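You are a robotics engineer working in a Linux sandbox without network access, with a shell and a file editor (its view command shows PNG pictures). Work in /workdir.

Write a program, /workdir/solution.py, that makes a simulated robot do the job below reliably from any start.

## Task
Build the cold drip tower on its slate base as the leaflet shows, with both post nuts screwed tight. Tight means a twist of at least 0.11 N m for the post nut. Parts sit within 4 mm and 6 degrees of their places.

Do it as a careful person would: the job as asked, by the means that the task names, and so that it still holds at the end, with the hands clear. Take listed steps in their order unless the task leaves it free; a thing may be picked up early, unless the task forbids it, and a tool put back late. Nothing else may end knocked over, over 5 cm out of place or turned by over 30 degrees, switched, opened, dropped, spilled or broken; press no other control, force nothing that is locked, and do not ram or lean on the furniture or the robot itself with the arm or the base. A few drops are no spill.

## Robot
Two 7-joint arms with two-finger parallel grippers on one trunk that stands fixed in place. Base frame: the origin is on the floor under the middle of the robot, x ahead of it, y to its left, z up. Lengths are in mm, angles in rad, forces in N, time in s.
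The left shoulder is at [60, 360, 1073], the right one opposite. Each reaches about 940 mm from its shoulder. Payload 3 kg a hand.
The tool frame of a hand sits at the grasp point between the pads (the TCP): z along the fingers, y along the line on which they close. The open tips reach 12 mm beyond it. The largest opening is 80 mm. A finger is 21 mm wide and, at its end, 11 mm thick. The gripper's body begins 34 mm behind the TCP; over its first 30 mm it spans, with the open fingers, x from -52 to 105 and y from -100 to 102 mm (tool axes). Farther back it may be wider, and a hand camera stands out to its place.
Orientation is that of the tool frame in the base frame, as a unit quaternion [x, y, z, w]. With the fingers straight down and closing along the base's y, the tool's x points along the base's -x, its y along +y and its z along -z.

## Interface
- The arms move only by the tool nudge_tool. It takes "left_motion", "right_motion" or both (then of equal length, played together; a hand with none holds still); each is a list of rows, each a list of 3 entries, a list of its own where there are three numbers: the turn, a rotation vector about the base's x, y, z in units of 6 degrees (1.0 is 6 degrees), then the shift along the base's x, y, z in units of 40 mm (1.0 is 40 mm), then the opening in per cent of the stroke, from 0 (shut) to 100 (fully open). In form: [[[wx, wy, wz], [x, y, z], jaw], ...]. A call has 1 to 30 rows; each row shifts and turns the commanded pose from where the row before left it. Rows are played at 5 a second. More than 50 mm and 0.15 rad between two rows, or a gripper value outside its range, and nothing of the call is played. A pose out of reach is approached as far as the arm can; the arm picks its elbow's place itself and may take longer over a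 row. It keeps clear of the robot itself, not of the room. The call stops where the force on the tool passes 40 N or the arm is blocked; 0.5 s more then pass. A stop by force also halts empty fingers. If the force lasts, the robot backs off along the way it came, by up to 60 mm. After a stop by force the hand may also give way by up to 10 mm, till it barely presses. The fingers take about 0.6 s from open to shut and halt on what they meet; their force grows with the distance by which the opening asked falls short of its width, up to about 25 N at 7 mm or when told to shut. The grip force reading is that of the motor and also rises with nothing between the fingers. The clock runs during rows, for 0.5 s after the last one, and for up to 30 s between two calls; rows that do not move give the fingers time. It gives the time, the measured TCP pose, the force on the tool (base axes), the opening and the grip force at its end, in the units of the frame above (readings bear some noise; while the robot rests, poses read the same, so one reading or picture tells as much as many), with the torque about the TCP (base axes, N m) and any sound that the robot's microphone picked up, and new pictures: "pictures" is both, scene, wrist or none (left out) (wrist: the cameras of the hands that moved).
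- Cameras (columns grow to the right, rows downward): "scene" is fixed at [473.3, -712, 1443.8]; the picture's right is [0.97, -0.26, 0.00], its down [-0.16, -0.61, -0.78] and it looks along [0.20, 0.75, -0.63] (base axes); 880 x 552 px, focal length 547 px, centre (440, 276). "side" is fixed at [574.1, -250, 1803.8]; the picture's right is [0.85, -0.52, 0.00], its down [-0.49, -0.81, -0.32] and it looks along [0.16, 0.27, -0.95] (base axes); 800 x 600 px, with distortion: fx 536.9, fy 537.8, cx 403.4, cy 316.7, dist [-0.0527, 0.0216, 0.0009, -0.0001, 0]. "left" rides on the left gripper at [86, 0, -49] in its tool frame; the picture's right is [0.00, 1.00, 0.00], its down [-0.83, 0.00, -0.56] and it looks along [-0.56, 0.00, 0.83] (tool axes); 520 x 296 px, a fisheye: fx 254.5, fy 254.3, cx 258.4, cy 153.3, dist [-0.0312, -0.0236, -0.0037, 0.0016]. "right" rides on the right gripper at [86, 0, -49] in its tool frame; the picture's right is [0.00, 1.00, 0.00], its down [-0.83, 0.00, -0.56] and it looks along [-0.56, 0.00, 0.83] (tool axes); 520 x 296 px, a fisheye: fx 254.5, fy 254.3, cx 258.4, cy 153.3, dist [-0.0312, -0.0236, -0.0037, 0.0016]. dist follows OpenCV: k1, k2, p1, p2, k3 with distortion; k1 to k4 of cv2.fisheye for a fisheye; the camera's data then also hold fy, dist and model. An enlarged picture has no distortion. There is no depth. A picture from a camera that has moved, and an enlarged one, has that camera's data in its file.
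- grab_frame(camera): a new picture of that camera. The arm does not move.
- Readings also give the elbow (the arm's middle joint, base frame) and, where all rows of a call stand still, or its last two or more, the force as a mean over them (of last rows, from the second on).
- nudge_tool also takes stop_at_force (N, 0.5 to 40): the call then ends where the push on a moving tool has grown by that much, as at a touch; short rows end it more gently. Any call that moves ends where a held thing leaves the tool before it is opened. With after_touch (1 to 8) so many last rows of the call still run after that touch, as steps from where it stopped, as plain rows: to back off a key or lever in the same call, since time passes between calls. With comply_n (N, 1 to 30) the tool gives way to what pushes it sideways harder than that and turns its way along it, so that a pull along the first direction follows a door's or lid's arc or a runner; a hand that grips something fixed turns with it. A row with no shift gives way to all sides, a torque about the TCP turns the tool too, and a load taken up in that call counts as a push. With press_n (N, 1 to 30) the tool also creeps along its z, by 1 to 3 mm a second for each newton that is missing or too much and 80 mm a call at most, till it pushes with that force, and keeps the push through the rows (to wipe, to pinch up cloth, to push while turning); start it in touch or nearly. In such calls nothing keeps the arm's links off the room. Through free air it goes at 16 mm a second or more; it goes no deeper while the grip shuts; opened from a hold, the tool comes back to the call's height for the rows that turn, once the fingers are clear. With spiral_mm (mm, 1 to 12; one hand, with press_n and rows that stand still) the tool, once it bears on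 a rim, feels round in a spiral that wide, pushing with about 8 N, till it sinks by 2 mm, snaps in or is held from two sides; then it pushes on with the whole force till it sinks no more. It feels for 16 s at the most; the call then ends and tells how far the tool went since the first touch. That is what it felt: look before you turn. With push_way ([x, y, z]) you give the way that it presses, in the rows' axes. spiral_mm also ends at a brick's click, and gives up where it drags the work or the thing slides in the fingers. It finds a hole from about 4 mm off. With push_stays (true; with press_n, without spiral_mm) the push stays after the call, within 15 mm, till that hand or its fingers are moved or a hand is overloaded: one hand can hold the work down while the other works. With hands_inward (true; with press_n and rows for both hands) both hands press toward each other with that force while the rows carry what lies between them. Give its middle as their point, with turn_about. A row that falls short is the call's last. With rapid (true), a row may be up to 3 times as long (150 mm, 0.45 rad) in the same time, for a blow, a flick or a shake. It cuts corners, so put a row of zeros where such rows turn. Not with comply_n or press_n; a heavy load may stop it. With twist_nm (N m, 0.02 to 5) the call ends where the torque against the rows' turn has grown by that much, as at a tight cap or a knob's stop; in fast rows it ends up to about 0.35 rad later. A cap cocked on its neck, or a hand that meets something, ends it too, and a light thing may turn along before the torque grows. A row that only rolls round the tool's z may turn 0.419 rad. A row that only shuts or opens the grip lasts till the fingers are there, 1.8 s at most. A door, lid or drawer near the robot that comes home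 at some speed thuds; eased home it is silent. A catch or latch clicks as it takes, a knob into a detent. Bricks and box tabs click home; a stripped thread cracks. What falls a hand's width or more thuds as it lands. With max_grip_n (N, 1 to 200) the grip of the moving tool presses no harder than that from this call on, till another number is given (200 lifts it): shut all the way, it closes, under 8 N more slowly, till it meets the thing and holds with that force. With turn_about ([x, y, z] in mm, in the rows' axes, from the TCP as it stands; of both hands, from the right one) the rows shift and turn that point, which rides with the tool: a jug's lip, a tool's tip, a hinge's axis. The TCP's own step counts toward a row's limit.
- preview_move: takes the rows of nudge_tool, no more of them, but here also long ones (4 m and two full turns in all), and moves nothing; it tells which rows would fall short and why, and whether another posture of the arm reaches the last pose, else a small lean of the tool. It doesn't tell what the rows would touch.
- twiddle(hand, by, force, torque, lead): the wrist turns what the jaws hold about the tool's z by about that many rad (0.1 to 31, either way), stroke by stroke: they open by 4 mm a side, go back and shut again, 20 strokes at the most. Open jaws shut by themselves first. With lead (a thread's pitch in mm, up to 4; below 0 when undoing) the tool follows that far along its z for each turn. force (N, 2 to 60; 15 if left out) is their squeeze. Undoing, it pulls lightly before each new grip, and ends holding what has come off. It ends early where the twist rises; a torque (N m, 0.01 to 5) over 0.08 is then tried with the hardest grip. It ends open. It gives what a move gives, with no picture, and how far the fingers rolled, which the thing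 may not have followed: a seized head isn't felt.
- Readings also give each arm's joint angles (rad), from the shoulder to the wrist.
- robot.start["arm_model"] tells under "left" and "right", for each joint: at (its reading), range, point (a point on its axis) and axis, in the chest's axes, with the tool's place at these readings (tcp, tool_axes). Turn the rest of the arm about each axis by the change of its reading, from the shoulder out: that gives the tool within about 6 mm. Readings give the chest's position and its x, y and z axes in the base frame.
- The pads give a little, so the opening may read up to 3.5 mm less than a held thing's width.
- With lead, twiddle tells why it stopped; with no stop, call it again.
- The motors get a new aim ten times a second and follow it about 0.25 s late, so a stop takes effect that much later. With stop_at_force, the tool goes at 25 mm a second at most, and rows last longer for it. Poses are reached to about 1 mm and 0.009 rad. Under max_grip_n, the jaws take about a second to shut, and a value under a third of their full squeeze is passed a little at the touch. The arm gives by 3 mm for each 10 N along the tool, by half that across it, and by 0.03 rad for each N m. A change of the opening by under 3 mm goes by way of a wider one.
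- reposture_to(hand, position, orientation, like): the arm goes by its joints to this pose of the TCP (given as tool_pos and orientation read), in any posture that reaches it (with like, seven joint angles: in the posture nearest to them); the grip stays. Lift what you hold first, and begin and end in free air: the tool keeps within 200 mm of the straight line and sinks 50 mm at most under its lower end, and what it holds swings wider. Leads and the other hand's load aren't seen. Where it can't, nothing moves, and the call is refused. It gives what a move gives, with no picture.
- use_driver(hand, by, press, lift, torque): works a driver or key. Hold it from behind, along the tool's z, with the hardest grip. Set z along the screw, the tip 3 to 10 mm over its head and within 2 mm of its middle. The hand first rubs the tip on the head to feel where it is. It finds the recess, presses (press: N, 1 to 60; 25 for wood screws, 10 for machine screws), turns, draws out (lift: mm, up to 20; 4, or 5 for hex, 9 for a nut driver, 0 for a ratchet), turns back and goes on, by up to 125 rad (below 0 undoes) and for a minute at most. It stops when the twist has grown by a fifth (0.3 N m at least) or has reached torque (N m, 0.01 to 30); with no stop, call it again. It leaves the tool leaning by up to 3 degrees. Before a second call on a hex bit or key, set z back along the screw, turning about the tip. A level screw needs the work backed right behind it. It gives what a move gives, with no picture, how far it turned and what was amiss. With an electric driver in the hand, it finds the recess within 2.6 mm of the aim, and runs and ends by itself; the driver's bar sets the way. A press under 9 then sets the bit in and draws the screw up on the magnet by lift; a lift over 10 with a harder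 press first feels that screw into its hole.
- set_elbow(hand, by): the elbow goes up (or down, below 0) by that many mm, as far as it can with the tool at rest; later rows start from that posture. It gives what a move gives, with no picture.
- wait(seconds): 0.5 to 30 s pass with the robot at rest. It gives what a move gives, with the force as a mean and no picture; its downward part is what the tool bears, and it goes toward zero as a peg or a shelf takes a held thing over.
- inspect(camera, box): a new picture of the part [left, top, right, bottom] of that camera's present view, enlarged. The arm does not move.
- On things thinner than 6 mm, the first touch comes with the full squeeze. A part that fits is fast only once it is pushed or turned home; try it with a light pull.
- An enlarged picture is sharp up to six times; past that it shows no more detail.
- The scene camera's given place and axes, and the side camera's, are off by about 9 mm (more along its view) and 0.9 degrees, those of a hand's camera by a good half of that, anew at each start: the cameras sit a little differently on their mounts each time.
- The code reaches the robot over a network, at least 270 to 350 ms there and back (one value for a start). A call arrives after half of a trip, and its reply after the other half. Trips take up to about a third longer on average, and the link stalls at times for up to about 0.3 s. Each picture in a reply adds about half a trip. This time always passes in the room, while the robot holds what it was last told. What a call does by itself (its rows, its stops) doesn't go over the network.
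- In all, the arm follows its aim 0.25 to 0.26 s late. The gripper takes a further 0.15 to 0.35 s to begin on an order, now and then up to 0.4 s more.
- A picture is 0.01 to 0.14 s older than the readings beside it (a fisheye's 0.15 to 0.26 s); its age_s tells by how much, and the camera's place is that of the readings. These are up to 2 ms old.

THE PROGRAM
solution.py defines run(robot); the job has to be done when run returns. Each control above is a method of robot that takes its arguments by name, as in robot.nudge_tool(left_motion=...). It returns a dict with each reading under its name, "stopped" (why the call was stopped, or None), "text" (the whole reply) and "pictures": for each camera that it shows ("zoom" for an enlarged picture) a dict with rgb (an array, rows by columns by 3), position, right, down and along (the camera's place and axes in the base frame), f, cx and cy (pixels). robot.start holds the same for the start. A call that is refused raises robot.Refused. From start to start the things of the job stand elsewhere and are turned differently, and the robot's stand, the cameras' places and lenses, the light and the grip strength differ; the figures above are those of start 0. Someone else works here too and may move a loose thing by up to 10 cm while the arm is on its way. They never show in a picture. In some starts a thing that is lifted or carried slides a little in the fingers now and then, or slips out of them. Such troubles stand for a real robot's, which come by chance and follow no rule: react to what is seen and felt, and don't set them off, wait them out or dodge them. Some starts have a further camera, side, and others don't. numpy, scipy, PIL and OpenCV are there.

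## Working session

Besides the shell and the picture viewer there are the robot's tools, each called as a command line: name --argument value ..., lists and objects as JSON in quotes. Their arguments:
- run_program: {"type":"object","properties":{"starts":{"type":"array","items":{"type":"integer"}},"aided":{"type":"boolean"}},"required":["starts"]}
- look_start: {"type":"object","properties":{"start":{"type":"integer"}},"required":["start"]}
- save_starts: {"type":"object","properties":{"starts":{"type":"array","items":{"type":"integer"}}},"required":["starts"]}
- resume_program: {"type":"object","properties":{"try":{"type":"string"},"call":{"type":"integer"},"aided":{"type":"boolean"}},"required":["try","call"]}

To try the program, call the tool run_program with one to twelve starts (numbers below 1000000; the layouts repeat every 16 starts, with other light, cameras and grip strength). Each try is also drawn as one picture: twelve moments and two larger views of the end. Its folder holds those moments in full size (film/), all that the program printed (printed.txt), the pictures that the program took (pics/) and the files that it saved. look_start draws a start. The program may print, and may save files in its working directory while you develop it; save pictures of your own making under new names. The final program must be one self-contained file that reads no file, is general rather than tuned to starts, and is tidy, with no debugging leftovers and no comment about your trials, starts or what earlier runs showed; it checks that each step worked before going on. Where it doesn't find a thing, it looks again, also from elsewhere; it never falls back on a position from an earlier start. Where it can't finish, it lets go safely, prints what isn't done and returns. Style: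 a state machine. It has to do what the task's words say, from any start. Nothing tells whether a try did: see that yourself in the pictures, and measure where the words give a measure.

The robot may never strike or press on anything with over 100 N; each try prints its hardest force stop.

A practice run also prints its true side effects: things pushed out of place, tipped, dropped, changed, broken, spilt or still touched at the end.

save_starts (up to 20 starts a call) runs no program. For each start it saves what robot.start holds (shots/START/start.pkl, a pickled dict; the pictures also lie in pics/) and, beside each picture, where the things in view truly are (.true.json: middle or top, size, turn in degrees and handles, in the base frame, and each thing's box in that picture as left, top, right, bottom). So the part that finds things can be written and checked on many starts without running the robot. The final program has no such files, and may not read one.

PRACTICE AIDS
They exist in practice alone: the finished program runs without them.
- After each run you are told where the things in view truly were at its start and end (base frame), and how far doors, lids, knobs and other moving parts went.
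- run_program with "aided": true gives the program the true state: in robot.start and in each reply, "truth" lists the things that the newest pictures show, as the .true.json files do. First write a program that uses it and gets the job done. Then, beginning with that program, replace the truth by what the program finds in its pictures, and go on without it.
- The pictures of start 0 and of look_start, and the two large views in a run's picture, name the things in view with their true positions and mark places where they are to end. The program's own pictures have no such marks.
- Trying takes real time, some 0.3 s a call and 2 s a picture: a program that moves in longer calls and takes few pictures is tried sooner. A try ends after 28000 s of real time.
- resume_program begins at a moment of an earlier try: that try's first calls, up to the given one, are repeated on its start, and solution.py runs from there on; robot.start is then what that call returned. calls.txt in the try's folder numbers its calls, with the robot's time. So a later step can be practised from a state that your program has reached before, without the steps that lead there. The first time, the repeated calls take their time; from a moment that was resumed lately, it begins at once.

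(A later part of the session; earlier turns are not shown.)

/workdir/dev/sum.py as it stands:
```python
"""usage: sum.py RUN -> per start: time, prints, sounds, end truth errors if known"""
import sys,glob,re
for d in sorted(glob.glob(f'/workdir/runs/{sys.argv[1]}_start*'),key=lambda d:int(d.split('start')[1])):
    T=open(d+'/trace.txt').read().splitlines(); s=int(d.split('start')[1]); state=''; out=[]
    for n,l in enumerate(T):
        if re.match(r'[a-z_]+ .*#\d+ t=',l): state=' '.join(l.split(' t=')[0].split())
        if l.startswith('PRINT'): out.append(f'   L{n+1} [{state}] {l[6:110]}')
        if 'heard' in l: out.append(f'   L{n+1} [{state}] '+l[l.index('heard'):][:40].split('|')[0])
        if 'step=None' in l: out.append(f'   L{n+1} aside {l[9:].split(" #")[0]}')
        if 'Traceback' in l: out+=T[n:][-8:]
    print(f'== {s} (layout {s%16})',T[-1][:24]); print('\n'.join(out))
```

run_program --starts '[96,97,99,101,102,103,104,106,107,108,110,111]'

```text
start 96: the program ran to its end; ended at 1392 s after 547 calls; force stops 0; side effects: none; picture: runs/028_start96/film.png
truly, at the start (base frame, mm): dark post middle [825.0, 335.0, 831.0], turned -90.0 degrees; pale post middle [745.0, 335.0, 819.0], turned -90.0 degrees; tower shelf middle [825.0, 135.0, 763.0], turned -90.0 degrees; dark post middle [825.0, -315.0, 831.0], turned -90.0 degrees; pale post middle [745.0, -315.0, 819.0], turned -90.0 degrees; tower shelf middle [825.0, -115.0, 763.0], turned -90.0 degrees; amber carafe middle [588.0, 195.0, 787.0], turned 41.0 degrees; carafe funnel middle [541.0, 32.0, 756.0], turned 147.0 degrees; brew glass middle [580.0, 347.0, 783.0], turned -55.0 degrees; coffee basket middle [689.0, 366.0, 772.0], turned 171.0 degrees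; copper spreader middle [665.0, -293.0, 759.0], turned 70.0 degrees; blue water tank middle [710.0, -155.0, 793.0], turned -90.0 degrees; tank lid middle [571.0, -304.0, 757.0], turned 64.0 degrees; drip needle middle [605.0, -231.0, 799.0], turned -90.0 degrees; post nut middle [870.0, 404.0, 750.0], turned 98.0 degrees; post nut middle [890.0, -345.0, 758.0], turned 50.0 degrees
truly, at the end (base frame, mm): dark post middle [666.0, 84.0, 837.0], turned -113.0 degrees; pale post middle [666.0, 84.0, 977.0], turned -145.0 degrees; tower shelf middle [666.0, 10.0, 901.0], turned -90.0 degrees; dark post middle [665.0, -64.0, 837.0], turned -66.0 degrees; pale post middle [665.0, -63.0, 977.0], turned -113.0 degrees; tower shelf middle [666.0, 11.0, 1029.0], turned -91.0 degrees; amber carafe middle [665.0, 10.0, 817.0], turned 41.0 degrees; carafe funnel middle [664.0, 10.0, 857.0], turned 107.0 degrees; brew glass middle [667.0, 11.0, 921.0], turned -58.0 degrees; coffee basket middle [667.0, 10.0, 942.0], turned 155.0 degrees; copper spreader middle [667.0, 10.0, 970.0], turned -122.0 degrees; blue water tank middle [666.0, 11.0, 1059.0], turned -137.0 degrees; tank lid middle [667.0, 11.0, 1106.0], turned 17.0 degrees; drip needle middle [666.0, 11.0, 1080.0], turned -170.0 degrees; post nut middle [666.0, 84.0, 1044.0], turned 51.0 degrees; post nut middle [665.0, -63.0, 1044.0], turned -24.0 degrees
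the tower is built

start 97: the program ran to its end; ended at 1435 s after 575 calls; force stops 0; side effects: none; picture: runs/028_start97/film.png
truly, at the start (base frame, mm): dark post middle [825.0, 385.0, 831.0], turned -90.0 degrees; pale post middle [745.0, 385.0, 819.0], turned -90.0 degrees; tower shelf middle [825.0, 185.0, 763.0], turned -90.0 degrees; dark post middle [825.0, -265.0, 831.0], turned -90.0 degrees; pale post middle [745.0, -265.0, 819.0], turned -90.0 degrees; tower shelf middle [825.0, -65.0, 763.0], turned -90.0 degrees; amber carafe middle [539.0, 173.0, 787.0], turned -139.0 degrees; carafe funnel middle [597.0, 363.0, 756.0], turned -21.0 degrees; brew glass middle [546.0, 35.0, 783.0], turned -148.0 degrees; coffee basket middle [908.0, 322.0, 772.0], turned 137.0 degrees; copper spreader middle [686.0, -265.0, 759.0], turned -64.0 degrees; blue water tank middle [710.0, -105.0, 793.0], turned -90.0 degrees; tank lid middle [542.0, -208.0, 757.0], turned -73.0 degrees; drip needle middle [605.0, -181.0, 799.0], turned -90.0 degrees; post nut middle [716.0, 286.0, 758.0], turned -129.0 degrees; post nut middle [619.0, -264.0, 758.0], turned -90.0 degrees
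truly, at the end (base frame, mm): dark post middle [665.0, 135.0, 837.0], turned -114.0 degrees; pale post middle [666.0, 134.0, 977.0], turned -154.0 degrees; tower shelf middle [665.0, 61.0, 901.0], turned 89.0 degrees; dark post middle [665.0, -14.0, 837.0], turned -58.0 degrees; pale post middle [665.0, -14.0, 977.0], turned -126.0 degrees; tower shelf middle [665.0, 61.0, 1029.0], turned -90.0 degrees; amber carafe middle [664.0, 60.0, 817.0], turned -143.0 degrees; carafe funnel middle [664.0, 60.0, 857.0], turned -117.0 degrees; brew glass middle [666.0, 61.0, 921.0], turned 170.0 degrees; coffee basket middle [666.0, 62.0, 942.0], turned -24.0 degrees; copper spreader middle [666.0, 62.0, 970.0], turned 87.0 degrees; blue water tank middle [664.0, 61.0, 1059.0], turned -138.0 degrees; tank lid middle [664.0, 60.0, 1106.0], turned -113.0 degrees; drip needle middle [664.0, 59.0, 1080.0], turned -138.0 degrees; post nut middle [666.0, 134.0, 1044.0], turned -133.0 degrees; post nut middle [665.0, -14.0, 1044.0], turned 56.0 degrees
grasp: the funnel is not where it was
the tower is built

start 99: the program ran to its end; ended at 1427 s after 531 calls; force stops 0; side effects: none; picture: runs/028_start99/film.png
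truly, at the start (base frame, mm): dark post middle [825.0, 335.0, 831.0], turned -90.0 degrees; pale post middle [745.0, 335.0, 819.0], turned -90.0 degrees; tower shelf middle [825.0, 135.0, 763.0], turned -90.0 degrees; dark post middle [825.0, -315.0, 831.0], turned -90.0 degrees; pale post middle [745.0, -315.0, 819.0], turned -90.0 degrees; tower shelf middle [825.0, -115.0, 763.0], turned -90.0 degrees; amber carafe middle [635.0, 187.0, 787.0], turned 169.0 degrees; carafe funnel middle [574.0, 362.0, 756.0], turned -73.0 degrees; brew glass middle [710.0, 175.0, 783.0], turned -90.0 degrees; coffee basket middle [674.0, 275.0, 772.0], turned -180.0 degrees; copper spreader middle [746.0, -234.0, 759.0], turned 81.0 degrees; blue water tank middle [897.0, -307.0, 793.0], turned 94.0 degrees; tank lid middle [564.0, -45.0, 757.0], turned 91.0 degrees; drip needle middle [605.0, -231.0, 799.0], turned -90.0 degrees; post nut middle [668.0, 375.0, 758.0], turned 110.0 degrees; post nut middle [537.0, -163.0, 758.0], turned 178.0 degrees
truly, at the end (base frame, mm): dark post middle [666.0, 84.0, 837.0], turned -114.0 degrees; pale post middle [666.0, 84.0, 977.0], turned -142.0 degrees; tower shelf middle [665.0, 10.0, 1029.0], turned -91.0 degrees; dark post middle [665.0, -64.0, 837.0], turned -66.0 degrees; pale post middle [665.0, -64.0, 977.0], turned -116.0 degrees; tower shelf middle [665.0, 10.0, 901.0], turned -91.0 degrees; amber carafe middle [665.0, 10.0, 817.0], turned 109.0 degrees; carafe funnel middle [666.0, 10.0, 857.0], turned -89.0 degrees; brew glass middle [666.0, 10.0, 921.0], turned -34.0 degrees; coffee basket middle [665.0, 10.0, 942.0], turned 167.0 degrees; copper spreader middle [665.0, 11.0, 970.0], turned -55.0 degrees; blue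 water tank middle [665.0, 11.0, 1059.0], turned 131.0 degrees; tank lid middle [664.0, 11.0, 1106.0], turned 43.0 degrees; drip needle middle [665.0, 11.0, 1080.0], turned -170.0 degrees; post nut middle [666.0, 84.0, 1044.0], turned -26.0 degrees; post nut middle [665.0, -64.0, 1044.0], turned 34.0 degrees
the tower is built

start 101: the program ran to its end; ended at 1375 s after 529 calls; force stops 0; side effects: none; picture: runs/028_start101/film.png
truly, at the start (base frame, mm): dark post middle [825.0, 285.0, 831.0], turned -90.0 degrees; pale post middle [745.0, 285.0, 819.0], turned -90.0 degrees; tower shelf middle [825.0, 85.0, 763.0], turned -90.0 degrees; dark post middle [825.0, -365.0, 831.0], turned -90.0 degrees; pale post middle [745.0, -365.0, 819.0], turned -90.0 degrees; tower shelf middle [825.0, -165.0, 763.0], turned -90.0 degrees; amber carafe middle [630.0, 178.0, 787.0], turned -60.0 degrees; carafe funnel middle [749.0, 197.0, 756.0], turned 81.0 degrees; brew glass middle [909.0, 272.0, 783.0], turned -131.0 degrees; coffee basket middle [539.0, -53.0, 772.0], turned -22.0 degrees; copper spreader middle [669.0, -385.0, 759.0], turned -123.0 degrees; blue water tank middle [742.0, -249.0, 793.0], turned -120.0 degrees; tank lid middle [591.0, -212.0, 757.0], turned 115.0 degrees; drip needle middle [605.0, -281.0, 799.0], turned -90.0 degrees; post nut middle [608.0, 268.0, 758.0], turned -55.0 degrees; post nut middle [831.0, -418.0, 758.0], turned 147.0 degrees
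truly, at the end (base frame, mm): dark post middle [666.0, 35.0, 837.0], turned -113.0 degrees; pale post middle [666.0, 34.0, 977.0], turned -147.0 degrees; tower shelf middle [665.0, -40.0, 1029.0], turned -90.0 degrees; dark post middle [666.0, -113.0, 837.0], turned -65.0 degrees; pale post middle [666.0, -113.0, 977.0], turned -120.0 degrees; tower shelf middle [666.0, -39.0, 901.0], turned -90.0 degrees; amber carafe middle [665.0, -40.0, 817.0], turned -57.0 degrees; carafe funnel middle [665.0, -40.0, 857.0], turned -71.0 degrees; brew glass middle [666.0, -39.0, 921.0], turned 177.0 degrees; coffee basket middle [665.0, -38.0, 942.0], turned -78.0 degrees; copper spreader middle [665.0, -38.0, 970.0], turned 93.0 degrees; blue water tank middle [665.0, -41.0, 1059.0], turned -173.0 degrees; tank lid middle [665.0, -40.0, 1106.0], turned -117.0 degrees; drip needle middle [666.0, -40.0, 1080.0], turned -162.0 degrees; post nut middle [666.0, 34.0, 1044.0], turned 149.0 degrees; post nut middle [666.0, -113.0, 1044.0], turned -37.0 degrees
the tower is built

start 102: the program ran to its end; ended at 1379 s after 557 calls; force stops 0; side effects: none; picture: runs/028_start102/film.png
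truly, at the start (base frame, mm): dark post middle [825.0, 235.0, 831.0], turned -90.0 degrees; pale post middle [745.0, 235.0, 819.0], turned -90.0 degrees; tower shelf middle [825.0, 35.0, 763.0], turned -90.0 degrees; dark post middle [825.0, -415.0, 831.0], turned -90.0 degrees; pale post middle [745.0, -415.0, 819.0], turned -90.0 degrees; tower shelf middle [825.0, -215.0, 763.0], turned -90.0 degrees; amber carafe middle [582.0, 282.0, 787.0], turned 90.0 degrees; carafe funnel middle [572.0, 165.0, 756.0], turned -57.0 degrees; brew glass middle [800.0, 184.0, 783.0], turned -175.0 degrees; coffee basket middle [682.0, 112.0, 772.0], turned 168.0 degrees; copper spreader middle [542.0, -381.0, 759.0], turned -41.0 degrees; blue water tank middle [753.0, -245.0, 793.0], turned -177.0 degrees; tank lid middle [543.0, -238.0, 757.0], turned -95.0 degrees; drip needle middle [605.0, -331.0, 799.0], turned -90.0 degrees; post nut middle [877.0, 213.0, 758.0], turned -27.0 degrees; post nut middle [910.0, -347.0, 758.0], turned 172.0 degrees
truly, at the end (base frame, mm): dark post middle [666.0, -17.0, 837.0], turned -138.0 degrees; pale post middle [665.0, -16.0, 977.0], turned -140.0 degrees; tower shelf middle [665.0, -90.0, 1029.0], turned -90.0 degrees; dark post middle [665.0, -164.0, 837.0], turned -66.0 degrees; pale post middle [665.0, -163.0, 977.0], turned -130.0 degrees; tower shelf middle [665.0, -90.0, 901.0], turned -90.0 degrees; amber carafe middle [666.0, -90.0, 817.0], turned 92.0 degrees; carafe funnel middle [667.0, -91.0, 857.0], turned -129.0 degrees; brew glass middle [666.0, -91.0, 921.0], turned 94.0 degrees; coffee basket middle [667.0, -90.0, 942.0], turned 120.0 degrees; copper spreader middle [666.0, -90.0, 970.0], turned -161.0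 degrees; blue water tank middle [665.0, -89.0, 1059.0], turned 151.0 degrees; tank lid middle [664.0, -90.0, 1106.0], turned -95.0 degrees; drip needle middle [665.0, -89.0, 1080.0], turned -139.0 degrees; post nut middle [665.0, -16.0, 1044.0], turned 145.0 degrees; post nut middle [665.0, -163.0, 1044.0], turned 118.0 degrees
the tower is built

start 103: the program ran to its end; ended at 1580 s after 597 calls; force stops 0; side effects: none; picture: runs/028_start103/film.png
truly, at the start (base frame, mm): dark post middle [825.0, 335.0, 831.0], turned -90.0 degrees; pale post middle [745.0, 335.0, 819.0], turned -90.0 degrees; tower shelf middle [825.0, 135.0, 763.0], turned -90.0 degrees; dark post middle [825.0, -315.0, 831.0], turned -90.0 degrees; pale post middle [745.0, -315.0, 819.0], turned -90.0 degrees; tower shelf middle [825.0, -115.0, 763.0], turned -90.0 degrees; amber carafe middle [726.0, 261.0, 787.0], turned -41.0 degrees; carafe funnel middle [588.0, 306.0, 756.0], turned 140.0 degrees; brew glass middle [710.0, 175.0, 783.0], turned -90.0 degrees; coffee basket middle [903.0, 116.0, 772.0], turned 77.0 degrees; copper spreader middle [912.0, -285.0, 759.0], turned 34.0 degrees; blue water tank middle [563.0, -88.0, 793.0], turned -170.0 degrees; tank lid middle [570.0, -293.0, 757.0], turned 11.0 degrees; drip needle middle [605.0, -231.0, 799.0], turned -90.0 degrees; post nut middle [605.0, 409.0, 753.0], turned -156.0 degrees; post nut middle [632.0, -147.0, 758.0], turned -14.0 degrees
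truly, at the end (base frame, mm): dark post middle [666.0, 83.0, 837.0], turned -114.0 degrees; pale post middle [665.0, 83.0, 977.0], turned -140.0 degrees; tower shelf middle [664.0, 10.0, 1029.0], turned -90.0 degrees; dark post middle [665.0, -64.0, 837.0], turned 3.0 degrees; pale post middle [666.0, -64.0, 977.0], turned -132.0 degrees; tower shelf middle [665.0, 10.0, 901.0], turned -90.0 degrees; amber carafe middle [664.0, 10.0, 817.0], turned -95.0 degrees; carafe funnel middle [665.0, 10.0, 857.0], turned 133.0 degrees; brew glass middle [666.0, 10.0, 921.0], turned -34.0 degrees; coffee basket middle [667.0, 10.0, 942.0], turned 94.0 degrees; copper spreader middle [667.0, 10.0, 970.0], turned -56.0 degrees; blue water tank middle [664.0, 9.0, 1059.0], turned 136.0 degrees; tank lid middle [665.0, 9.0, 1106.0], turned -34.0 degrees; drip needle middle [665.0, 9.0, 1080.0], turned -170.0 degrees; post nut middle [665.0, 83.0, 1044.0], turned -92.0 degrees; post nut middle [666.0, -64.0, 1044.0], turned 151.0 degrees
approach: the carafe is not where it was
lift: the right hand has lost what it held
the tower is built

start 104: the program ran to its end; ended at 1434 s after 558 calls; force stops 0; side effects: none; picture: runs/028_start104/film.png
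truly, at the start (base frame, mm): dark post middle [825.0, 185.0, 831.0], turned -90.0 degrees; pale post middle [745.0, 185.0, 819.0], turned -90.0 degrees; tower shelf middle [825.0, -15.0, 763.0], turned -90.0 degrees; dark post middle [825.0, -465.0, 831.0], turned -90.0 degrees; pale post middle [745.0, -465.0, 819.0], turned -90.0 degrees; tower shelf middle [825.0, -265.0, 763.0], turned -90.0 degrees; amber carafe middle [564.0, -168.0, 787.0], turned 10.0 degrees; carafe funnel middle [731.0, 105.0, 756.0], turned -111.0 degrees; brew glass middle [710.0, 25.0, 783.0], turned -90.0 degrees; coffee basket middle [669.0, 189.0, 772.0], turned 111.0 degrees; copper spreader middle [809.0, -408.0, 759.0], turned -106.0 degrees; blue water tank middle [912.0, -411.0, 793.0], turned 68.0 degrees; tank lid middle [673.0, -390.0, 757.0], turned -112.0 degrees; drip needle middle [605.0, -381.0, 799.0], turned -90.0 degrees; post nut middle [878.0, 132.0, 758.0], turned 85.0 degrees; post nut middle [561.0, -428.0, 758.0], turned -51.0 degrees
truly, at the end (base frame, mm): dark post middle [666.0, -66.0, 837.0], turned -130.0 degrees; pale post middle [665.0, -67.0, 977.0], turned -146.0 degrees; tower shelf middle [664.0, -140.0, 1029.0], turned -91.0 degrees; dark post middle [665.0, -214.0, 837.0], turned -66.0 degrees; pale post middle [665.0, -214.0, 977.0], turned -128.0 degrees; tower shelf middle [666.0, -140.0, 901.0], turned -90.0 degrees; amber carafe middle [665.0, -140.0, 817.0], turned 41.0 degrees; carafe funnel middle [665.0, -140.0, 857.0], turned -39.0 degrees; brew glass middle [666.0, -139.0, 921.0], turned -50.0 degrees; coffee basket middle [667.0, -139.0, 942.0], turned 95.0 degrees; copper spreader middle [667.0, -139.0, 970.0], turned 127.0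 degrees; blue water tank middle [665.0, -139.0, 1059.0], turned 142.0 degrees; tank lid middle [665.0, -139.0, 1106.0], turned -175.0 degrees; drip needle middle [666.0, -138.0, 1080.0], turned -122.0 degrees; post nut middle [665.0, -67.0, 1044.0], turned -105.0 degrees; post nut middle [665.0, -214.0, 1044.0], turned 177.0 degrees
grasp: the spreader is not where it was
the tower is built

start 106: the program ran to its end; ended at 1573 s after 610 calls; force stops 0; side effects: none; picture: runs/028_start106/film.png
truly, at the start (base frame, mm): dark post middle [825.0, 285.0, 831.0], turned -90.0 degrees; pale post middle [745.0, 285.0, 819.0], turned -90.0 degrees; tower shelf middle [825.0, 85.0, 763.0], turned -90.0 degrees; dark post middle [825.0, -365.0, 831.0], turned -90.0 degrees; pale post middle [745.0, -365.0, 819.0], turned -90.0 degrees; tower shelf middle [825.0, -165.0, 763.0], turned -90.0 degrees; amber carafe middle [555.0, 32.0, 787.0], turned 172.0 degrees; carafe funnel middle [713.0, 183.0, 756.0], turned -67.0 degrees; brew glass middle [617.0, 116.0, 783.0], turned -137.0 degrees; coffee basket middle [842.0, 225.0, 772.0], turned -165.0 degrees; copper spreader middle [884.0, -416.0, 759.0], turned -22.0 degrees; blue water tank middle [710.0, -205.0, 793.0], turned -90.0 degrees; tank lid middle [570.0, -396.0, 757.0], turned 24.0 degrees; drip needle middle [605.0, -281.0, 799.0], turned -90.0 degrees; post nut middle [756.0, -31.0, 758.0], turned -153.0 degrees; post nut middle [915.0, -254.0, 758.0], turned 179.0 degrees
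truly, at the end (base frame, mm): dark post middle [666.0, 34.0, 837.0], turned -115.0 degrees; pale post middle [665.0, 34.0, 977.0], turned -141.0 degrees; tower shelf middle [665.0, -40.0, 1029.0], turned -90.0 degrees; dark post middle [666.0, -113.0, 837.0], turned -58.0 degrees; pale post middle [666.0, -113.0, 977.0], turned -125.0 degrees; tower shelf middle [666.0, -39.0, 901.0], turned -90.0 degrees; amber carafe middle [665.0, -40.0, 817.0], turned 121.0 degrees; carafe funnel middle [665.0, -40.0, 857.0], turned 157.0 degrees; brew glass middle [665.0, -40.0, 921.0], turned -129.0 degrees; coffee basket middle [665.0, -39.0, 942.0], turned -135.0 degrees; copper spreader middle [665.0, -39.0, 970.0], turned -69.0 degrees; blue water tank middle [665.0, -40.0, 1059.0], turned -114.0 degrees; tank lid middle [665.0, -40.0, 1106.0], turned -48.0 degrees; drip needle middle [665.0, -40.0, 1080.0], turned 147.0 degrees; post nut middle [665.0, 34.0, 1044.0], turned -132.0 degrees; post nut middle [666.0, -113.0, 1044.0], turned 106.0 degrees
lift: the left hand has lost what it held
carry: the left hand has lost what it held
lift: the right hand has lost what it held
the tower is built

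start 107: the program ran to its end; ended at 1377 s after 548 calls; force stops 0; side effects: none; picture: runs/028_start107/film.png
truly, at the start (base frame, mm): dark post middle [825.0, 235.0, 831.0], turned -90.0 degrees; pale post middle [745.0, 235.0, 819.0], turned -90.0 degrees; tower shelf middle [825.0, 35.0, 763.0], turned -90.0 degrees; dark post middle [825.0, -415.0, 831.0], turned -90.0 degrees; pale post middle [745.0, -415.0, 819.0], turned -90.0 degrees; tower shelf middle [825.0, -215.0, 763.0], turned -90.0 degrees; amber carafe middle [605.0, 65.0, 787.0], turned -90.0 degrees; carafe funnel middle [611.0, 180.0, 756.0], turned 180.0 degrees; brew glass middle [914.0, 109.0, 783.0], turned 39.0 degrees; coffee basket middle [539.0, 138.0, 772.0], turned 173.0 degrees; copper spreader middle [556.0, -38.0, 759.0], turned -65.0 degrees; blue water tank middle [632.0, -463.0, 793.0], turned -61.0 degrees; tank lid middle [541.0, -311.0, 757.0], turned 25.0 degrees; drip needle middle [605.0, -331.0, 799.0], turned -90.0 degrees; post nut middle [849.0, 305.0, 750.0], turned -126.0 degrees; post nut middle [548.0, -141.0, 758.0], turned 162.0 degrees
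truly, at the end (base frame, mm): dark post middle [666.0, -16.0, 837.0], turned -144.0 degrees; pale post middle [666.0, -16.0, 977.0], turned -138.0 degrees; tower shelf middle [665.0, -90.0, 1029.0], turned -90.0 degrees; dark post middle [666.0, -164.0, 837.0], turned -66.0 degrees; pale post middle [666.0, -164.0, 977.0], turned -133.0 degrees; tower shelf middle [666.0, -90.0, 901.0], turned 90.0 degrees; amber carafe middle [665.0, -90.0, 817.0], turned -94.0 degrees; carafe funnel middle [665.0, -90.0, 857.0], turned -116.0 degrees; brew glass middle [665.0, -89.0, 921.0], turned 71.0 degrees; coffee basket middle [665.0, -89.0, 942.0], turned 69.0 degrees; copper spreader middle [665.0, -89.0, 970.0], turned -123.0 degrees; blue water tank middle [665.0, -90.0, 1059.0], turned -53.0 degrees; tank lid middle [666.0, -90.0, 1106.0], turned 56.0 degrees; drip needle middle [666.0, -90.0, 1080.0], turned -146.0 degrees; post nut middle [666.0, -164.0, 1044.0], turned 113.0 degrees; post nut middle [666.0, -16.0, 1044.0], turned -29.0 degrees
lift: the right hand has lost what it held
approach: the nut is not where it was
the tower is built

start 108: the program ran to its end; ended at 1374 s after 541 calls; force stops 0; side effects: none; picture: runs/028_start108/film.png
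truly, at the start (base frame, mm): dark post middle [825.0, 385.0, 831.0], turned -90.0 degrees; pale post middle [745.0, 385.0, 819.0], turned -90.0 degrees; tower shelf middle [825.0, 185.0, 763.0], turned -90.0 degrees; dark post middle [825.0, -265.0, 831.0], turned -90.0 degrees; pale post middle [745.0, -265.0, 819.0], turned -90.0 degrees; tower shelf middle [825.0, -65.0, 763.0], turned -90.0 degrees; amber carafe middle [685.0, 321.0, 787.0], turned 96.0 degrees; carafe funnel middle [567.0, 216.0, 756.0], turned -17.0 degrees; brew glass middle [888.0, 375.0, 783.0], turned 176.0 degrees; coffee basket middle [591.0, 402.0, 772.0], turned 118.0 degrees; copper spreader middle [736.0, -148.0, 759.0], turned -179.0 degrees; blue water tank middle [562.0, 86.0, 793.0], turned -90.0 degrees; tank lid middle [539.0, -57.0, 757.0], turned 174.0 degrees; drip needle middle [605.0, -181.0, 799.0], turned -90.0 degrees; post nut middle [757.0, 298.0, 758.0], turned -167.0 degrees; post nut middle [898.0, -292.0, 758.0], turned -162.0 degrees
truly, at the end (base frame, mm): dark post middle [665.0, 134.0, 837.0], turned -103.0 degrees; pale post middle [665.0, 134.0, 977.0], turned -144.0 degrees; tower shelf middle [666.0, 60.0, 901.0], turned 90.0 degrees; dark post middle [666.0, -14.0, 837.0], turned -66.0 degrees; pale post middle [666.0, -14.0, 977.0], turned -120.0 degrees; tower shelf middle [665.0, 60.0, 1029.0], turned -90.0 degrees; amber carafe middle [665.0, 60.0, 817.0], turned 30.0 degrees; carafe funnel middle [666.0, 60.0, 857.0], turned -9.0 degrees; brew glass middle [666.0, 60.0, 921.0], turned 64.0 degrees; coffee basket middle [666.0, 61.0, 942.0], turned 105.0 degrees; copper spreader middle [666.0, 61.0, 970.0], turned -4.0 degrees; blue water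 tank middle [666.0, 60.0, 1059.0], turned -138.0 degrees; tank lid middle [666.0, 60.0, 1106.0], turned 135.0 degrees; drip needle middle [666.0, 60.0, 1080.0], turned -138.0 degrees; post nut middle [665.0, 134.0, 1044.0], turned 62.0 degrees; post nut middle [666.0, -14.0, 1044.0], turned 128.0 degrees
the tower is built

start 110: the program ran to its end; ended at 1477 s after 570 calls; force stops 0; side effects: none; picture: runs/028_start110/film.png
truly, at the start (base frame, mm): dark post middle [825.0, 335.0, 831.0], turned -90.0 degrees; pale post middle [745.0, 335.0, 819.0], turned -90.0 degrees; tower shelf middle [825.0, 135.0, 763.0], turned -90.0 degrees; dark post middle [825.0, -315.0, 831.0], turned -90.0 degrees; pale post middle [745.0, -315.0, 819.0], turned -90.0 degrees; tower shelf middle [825.0, -115.0, 763.0], turned -90.0 degrees; amber carafe middle [590.0, 173.0, 787.0], turned 90.0 degrees; carafe funnel middle [544.0, 56.0, 756.0], turned 147.0 degrees; brew glass middle [914.0, 63.0, 783.0], turned -114.0 degrees; coffee basket middle [667.0, 198.0, 772.0], turned -161.0 degrees; copper spreader middle [908.0, -248.0, 759.0], turned 68.0 degrees; blue water tank middle [599.0, -155.0, 793.0], turned -94.0 degrees; tank lid middle [566.0, -291.0, 757.0], turned 114.0 degrees; drip needle middle [605.0, -231.0, 799.0], turned -90.0 degrees; post nut middle [893.0, 309.0, 758.0], turned 170.0 degrees; post nut middle [764.0, -173.0, 758.0], turned -81.0 degrees
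truly, at the end (base frame, mm): dark post middle [666.0, 83.0, 837.0], turned -104.0 degrees; pale post middle [665.0, 83.0, 977.0], turned -142.0 degrees; tower shelf middle [666.0, 10.0, 901.0], turned -90.0 degrees; dark post middle [665.0, -64.0, 837.0], turned -57.0 degrees; pale post middle [665.0, -63.0, 977.0], turned -126.0 degrees; tower shelf middle [665.0, 10.0, 1029.0], turned -90.0 degrees; amber carafe middle [665.0, 10.0, 817.0], turned 57.0 degrees; carafe funnel middle [665.0, 11.0, 857.0], turned -157.0 degrees; brew glass middle [666.0, 11.0, 921.0], turned 67.0 degrees; coffee basket middle [666.0, 11.0, 942.0], turned 159.0 degrees; copper spreader middle [666.0, 11.0, 970.0], turned 21.0 degrees; blue water tank middle [665.0, 10.0, 1059.0], turned -101.0 degrees; tank lid middle [665.0, 10.0, 1106.0], turned 69.0 degrees; drip needle middle [665.0, 10.0, 1080.0], turned -170.0 degrees; post nut middle [665.0, -63.0, 1044.0], turned -26.0 degrees; post nut middle [665.0, 83.0, 1044.0], turned 43.0 degrees
the tower is built

start 111: the program ran to its end; ended at 1428 s after 570 calls; force stops 0; side effects: none; picture: runs/028_start111/film.png
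truly, at the start (base frame, mm): dark post middle [825.0, 285.0, 831.0], turned -90.0 degrees; pale post middle [745.0, 285.0, 819.0], turned -90.0 degrees; tower shelf middle [825.0, 85.0, 763.0], turned -90.0 degrees; dark post middle [825.0, -365.0, 831.0], turned -90.0 degrees; pale post middle [745.0, -365.0, 819.0], turned -90.0 degrees; tower shelf middle [825.0, -165.0, 763.0], turned -90.0 degrees; amber carafe middle [561.0, 5.0, 787.0], turned -82.0 degrees; carafe funnel middle [550.0, 142.0, 756.0], turned -50.0 degrees; brew glass middle [710.0, 125.0, 783.0], turned -90.0 degrees; coffee basket middle [885.0, 220.0, 772.0], turned 2.0 degrees; copper spreader middle [911.0, -332.0, 759.0], turned -45.0 degrees; blue water tank middle [710.0, -257.0, 793.0], turned -105.0 degrees; tank lid middle [631.0, -227.0, 757.0], turned 1.0 degrees; drip needle middle [605.0, -281.0, 799.0], turned -90.0 degrees; post nut middle [648.0, 351.0, 751.0], turned -77.0 degrees; post nut middle [622.0, -347.0, 758.0], turned 152.0 degrees
truly, at the end (base frame, mm): dark post middle [666.0, 34.0, 837.0], turned -114.0 degrees; pale post middle [666.0, 35.0, 977.0], turned -129.0 degrees; tower shelf middle [664.0, -40.0, 1029.0], turned -91.0 degrees; dark post middle [665.0, -114.0, 837.0], turned -66.0 degrees; pale post middle [665.0, -114.0, 977.0], turned -124.0 degrees; tower shelf middle [665.0, -40.0, 901.0], turned 89.0 degrees; amber carafe middle [665.0, -39.0, 817.0], turned -113.0 degrees; carafe funnel middle [666.0, -40.0, 857.0], turned -70.0 degrees; brew glass middle [665.0, -40.0, 921.0], turned -35.0 degrees; coffee basket middle [666.0, -40.0, 942.0], turned 56.0 degrees; copper spreader middle [666.0, -40.0, 970.0], turned -6.0 degrees; blue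 water tank middle [665.0, -39.0, 1059.0], turned -177.0 degrees; tank lid middle [665.0, -39.0, 1106.0], turned 49.0 degrees; drip needle middle [665.0, -39.0, 1080.0], turned -162.0 degrees; post nut middle [666.0, 35.0, 1044.0], turned 31.0 degrees; post nut middle [665.0, -114.0, 1044.0], turned -1.0 degrees
approach: the funnel is not where it was
the tower is built
```

```bash
cd /workdir && python3 dev/sum.py 028 2>&1 | cut -c1-260 | head -150
```

```text
== 96 (layout 0) END 547 1391.5 162.44899
   L569 [finish #545] the tower is built
== 97 (layout 1) END 575 1434.5 181.83699
   L103 [grasp funnel #140] grasp: the funnel is not where it was
   L114 aside funnel
   L278 aside basket
   L627 [finish #574] the tower is built
== 99 (layout 3) END 531 1426.9 166.86602
   L559 [finish #529] the tower is built
== 101 (layout 5) END 529 1374.6 165.16032
   L549 [finish #528] the tower is built
== 102 (layout 6) END 557 1379.0 162.47081
   L550 [finish #556] the tower is built
== 103 (layout 7) END 597 1579.9 199.34996
   L25 aside basket
   L52 [approach carafe #99] approach: the carafe is not where it was
   L122 [lift dark post #162] lift: the right hand has lost what it held
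   L321 aside spreader
   L645 [finish #595] the tower is built
== 104 (layout 8) END 558 1433.4 172.42714
   L23 aside shelf
   L296 [grasp spreader #284] grasp: the spreader is not where it was
   L590 [finish #557] the tower is built
== 106 (layout 10) END 610 1573.0 207.64631
   L22 aside nut
   L269 [lift basket #263] lift: the left hand has lost what it held
   L288 [carry basket #279] heard: thud 
   L289 [carry basket #279] carry: the left hand has lost what it held
   L336 aside spreader
   L626 [lift needle #573] lift: the right hand has lost what it held
   L681 [finish #609] the tower is built
== 107 (layout 11) END 548 1377.1 175.35639
   L272 [lift spreader #259] lift: the right hand has lost what it held
   L341 [approach nut #308] approach: the nut is not where it was
   L579 [finish #547] the tower is built
== 108 (layout 12) END 541 1374.3 164.31365
   L571 [finish #540] the tower is built
== 110 (layout 14) END 570 1476.9 189.66695
   L22 aside glass
   L290 aside spreader
   L619 [finish #568] the tower is built
== 111 (layout 15) END 570 1428.0 210.19711
   L99 [approach funnel #128] approach: the funnel is not where it was
   L248 aside basket
   L299 aside spreader
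   L610 [finish #569] the tower is built
```

View /workdir/runs/028_start106/film.png

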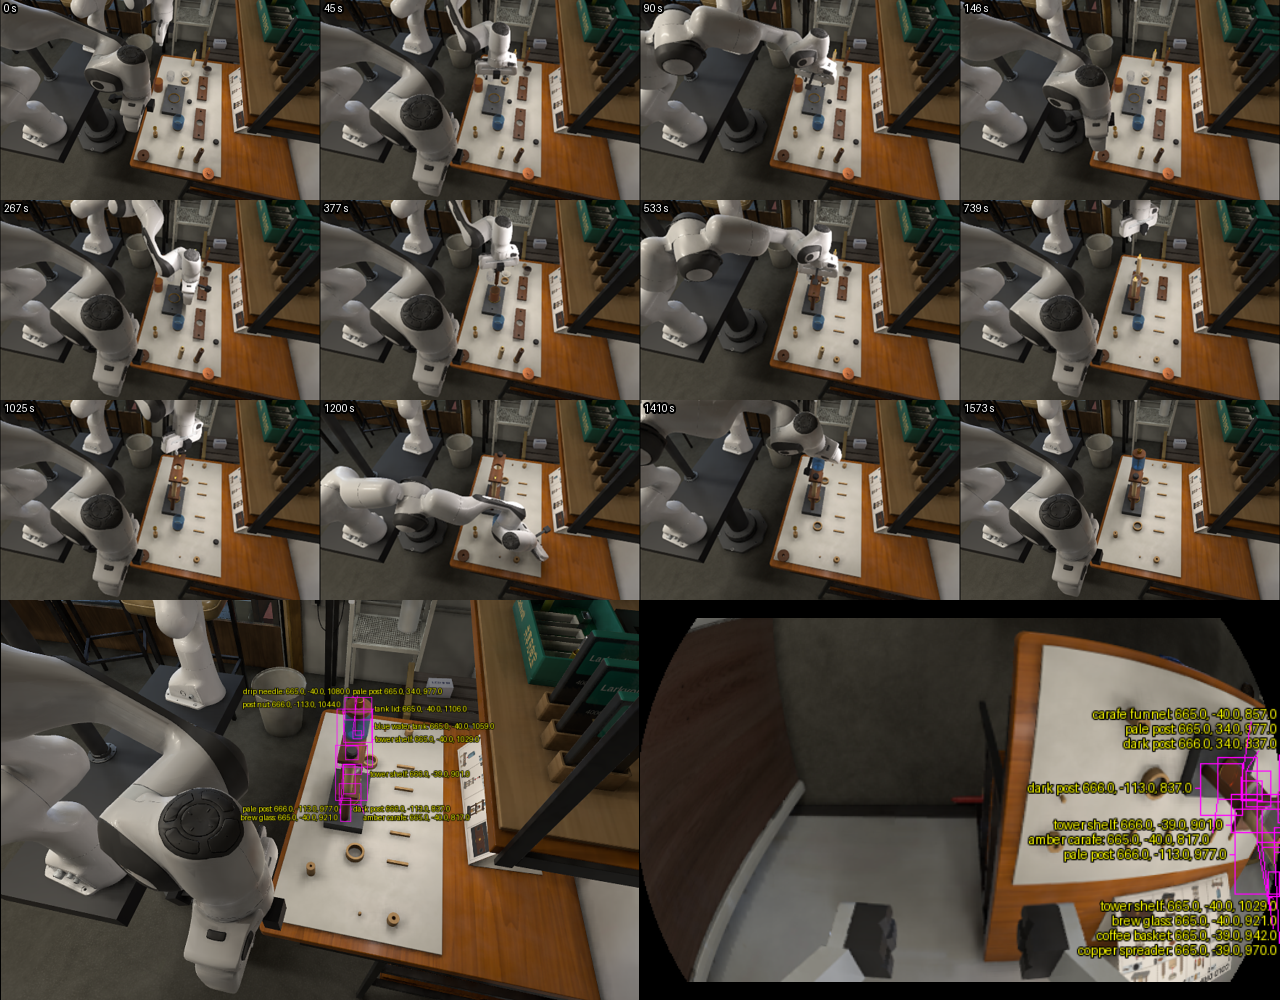

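```bash
cd /workdir && for s in 96 97 99 101 102 103 104 106 107 108 110 111; do echo "== $s"; grep -A12 '^tighten' runs/028_start$s/trace.txt | grep "twist_nm" | cut -c1-230; done; grep -h "heard" runs/028_start*/trace.txt | cut -c1-200 | sed 's/.*heard/heard/' | sort | uniq -c
```

```text
== 96
    #382 nudge_tool {'press_n': 7.0, 'twist_nm': 0.3} p=[666.0, 82.9, 1052.9] F=[-0.8, -0.1, 0.3] M=[0.01, 0.02, -0.07] gap=25.2 stopped in row 7 (left hand): TORQUE
    #461 nudge_tool {'press_n': 7.0, 'twist_nm': 0.3} p=[665.5, -62.4, 1053.9] F=[0.3, -1.0, 0.1] M=[0.04, -0.01, -0.11] gap=24.5 stopped in row 9 (right hand): TORQUE
== 97
    #421 nudge_tool {'press_n': 7.0, 'twist_nm': 0.3} p=[664.5, 131.1, 1049.7] F=[-1.4, -0.5, 0.8] M=[0.01, 0.01, -0.14] gap=25.0 stopped in row 13 (left hand): TORQUE
    #496 nudge_tool {'press_n': 7.0, 'twist_nm': 0.3} p=[665.5, -12.6, 1049.7] F=[1.0, -0.8, 0.0] M=[-0.02, -0.02, -0.12] gap=25.2 stopped in row 14 (right hand): TORQUE
== 99
    #371 nudge_tool {'press_n': 7.0, 'twist_nm': 0.3} p=[666.2, 83.0, 1050.4] F=[-1.2, 0.5, -0.2] M=[0.01, 0.01, -0.11] gap=25.9 stopped in row 11 (left hand): TORQUE
    #446 nudge_tool {'press_n': 7.0, 'twist_nm': 0.3} p=[665.4, -63.8, 1049.7] F=[-0.9, -0.3, 0.5] M=[0.03, 0.04, -0.1] gap=24.9 stopped in row 13 (right hand): TORQUE
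== 101
    #376 nudge_tool {'press_n': 7.0, 'twist_nm': 0.3} p=[665.4, 33.0, 1050.6] F=[-0.3, -0.3, 0.2] M=[-0.03, 0.06, -0.07] gap=25.8 stopped in row 10 (left hand): TORQUE
    #451 nudge_tool {'press_n': 7.0, 'twist_nm': 0.3} p=[665.9, -113.5, 1049.8] F=[0.2, 0.0, 0.2] M=[-0.05, -0.02, -0.13] gap=24.7 stopped in row 11 (right hand): TORQUE
== 102
    #393 nudge_tool {'press_n': 7.0, 'twist_nm': 0.3} p=[666.3, -16.8, 1052.8] F=[-0.6, 1.8, 2.0] M=[0.02, 0.09, -0.11] gap=24.4 stopped in row 8 (left hand): TORQUE
    #471 nudge_tool {'press_n': 7.0, 'twist_nm': 0.3} p=[665.4, -164.0, 1052.6] F=[1.0, -0.2, 1.1] M=[0.04, 0.0, -0.18] gap=25.0 stopped in row 8 (right hand): TORQUE
== 103
    #439 nudge_tool {'press_n': 7.0, 'twist_nm': 0.3} p=[666.2, 83.4, 1053.0] F=[-0.6, -1.2, 0.6] M=[0.02, 0.06, -0.12] gap=25.2 stopped in row 8 (left hand): TORQUE
    #513 nudge_tool {'press_n': 7.0, 'twist_nm': 0.3} p=[664.9, -64.6, 1053.3] F=[0.0, -0.6, -0.6] M=[0.03, -0.05, 0.03] gap=24.9 stopped in row 8 (right hand): TORQUE
== 104
    #404 nudge_tool {'press_n': 7.0, 'twist_nm': 0.3} p=[664.3, -69.1, 1051.2] F=[-0.9, 0.4, 1.0] M=[0.04, -0.03, -0.16] gap=24.5 stopped in row 10 (left hand): TORQUE
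    #480 nudge_tool {'press_n': 7.0, 'twist_nm': 0.3} p=[664.8, -214.3, 1052.4] F=[0.8, -0.7, -0.3] M=[0.05, -0.01, -0.11] gap=25.6 stopped in row 8 (right hand): TORQUE
== 106
    #442 nudge_tool {'press_n': 7.0, 'twist_nm': 0.3} p=[665.7, 33.8, 1051.0] F=[0.1, 1.1, 1.0] M=[0.01, 0.03, -0.13] gap=24.7 stopped in row 10 (left hand): TORQUE
    #518 nudge_tool {'press_n': 7.0, 'twist_nm': 0.3} p=[665.8, -113.0, 1051.8] F=[0.9, -0.1, 0.6] M=[-0.05, -0.03, -0.15] gap=24.9 stopped in row 8 (right hand): TORQUE
== 107
    #392 nudge_tool {'press_n': 7.0, 'twist_nm': 0.3} p=[665.8, -17.0, 1052.9] F=[-0.1, 0.4, 1.3] M=[0.01, 0.03, -0.07] gap=24.9 stopped in row 8 (left hand): TORQUE
    #469 nudge_tool {'press_n': 7.0, 'twist_nm': 0.3} p=[665.6, -163.7, 1053.4] F=[0.2, -1.0, 0.8] M=[0.02, 0.04, -0.13] gap=24.6 stopped in row 9 (right hand): TORQUE
== 108
    #386 nudge_tool {'press_n': 7.0, 'twist_nm': 0.3} p=[665.9, 132.3, 1052.7] F=[-1.3, 0.3, 0.9] M=[-0.03, 0.04, -0.21] gap=24.9 stopped in row 8 (left hand): TORQUE
    #462 nudge_tool {'press_n': 7.0, 'twist_nm': 0.3} p=[665.6, -15.4, 1051.7] F=[-0.4, -0.3, 0.3] M=[0.01, 0.03, 0.0] gap=25.7 stopped in row 8 (right hand): TORQUE
== 110
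    #413 nudge_tool {'press_n': 7.0, 'twist_nm': 0.3} p=[665.4, 81.8, 1052.1] F=[-0.4, -0.3, -0.2] M=[0.04, 0.05, -0.1] gap=24.8 stopped in row 8 (left hand): TORQUE
    #490 nudge_tool {'press_n': 7.0, 'twist_nm': 0.3} p=[665.2, -64.2, 1052.5] F=[0.4, -1.3, 0.7] M=[-0.01, 0.0, -0.13] gap=24.9 stopped in row 8 (right hand): TORQUE
== 111
    #416 nudge_tool {'press_n': 7.0, 'twist_nm': 0.3} p=[666.5, 35.9, 1053.1] F=[-1.4, 0.9, 1.1] M=[-0.02, -0.01, -0.14] gap=24.8 stopped in row 8 (left hand): TORQUE
    #492 nudge_tool {'press_n': 7.0, 'twist_nm': 0.3} p=[664.7, -114.7, 1053.2] F=[-0.3, 0.1, 0.5] M=[-0.06, 0.0, -0.07] gap=25.5 stopped in row 8 (right hand): TORQUE
      1 heard: thud | stopped in row 23 (left hand): the held thing left the tool; the commanded pose is now 
```

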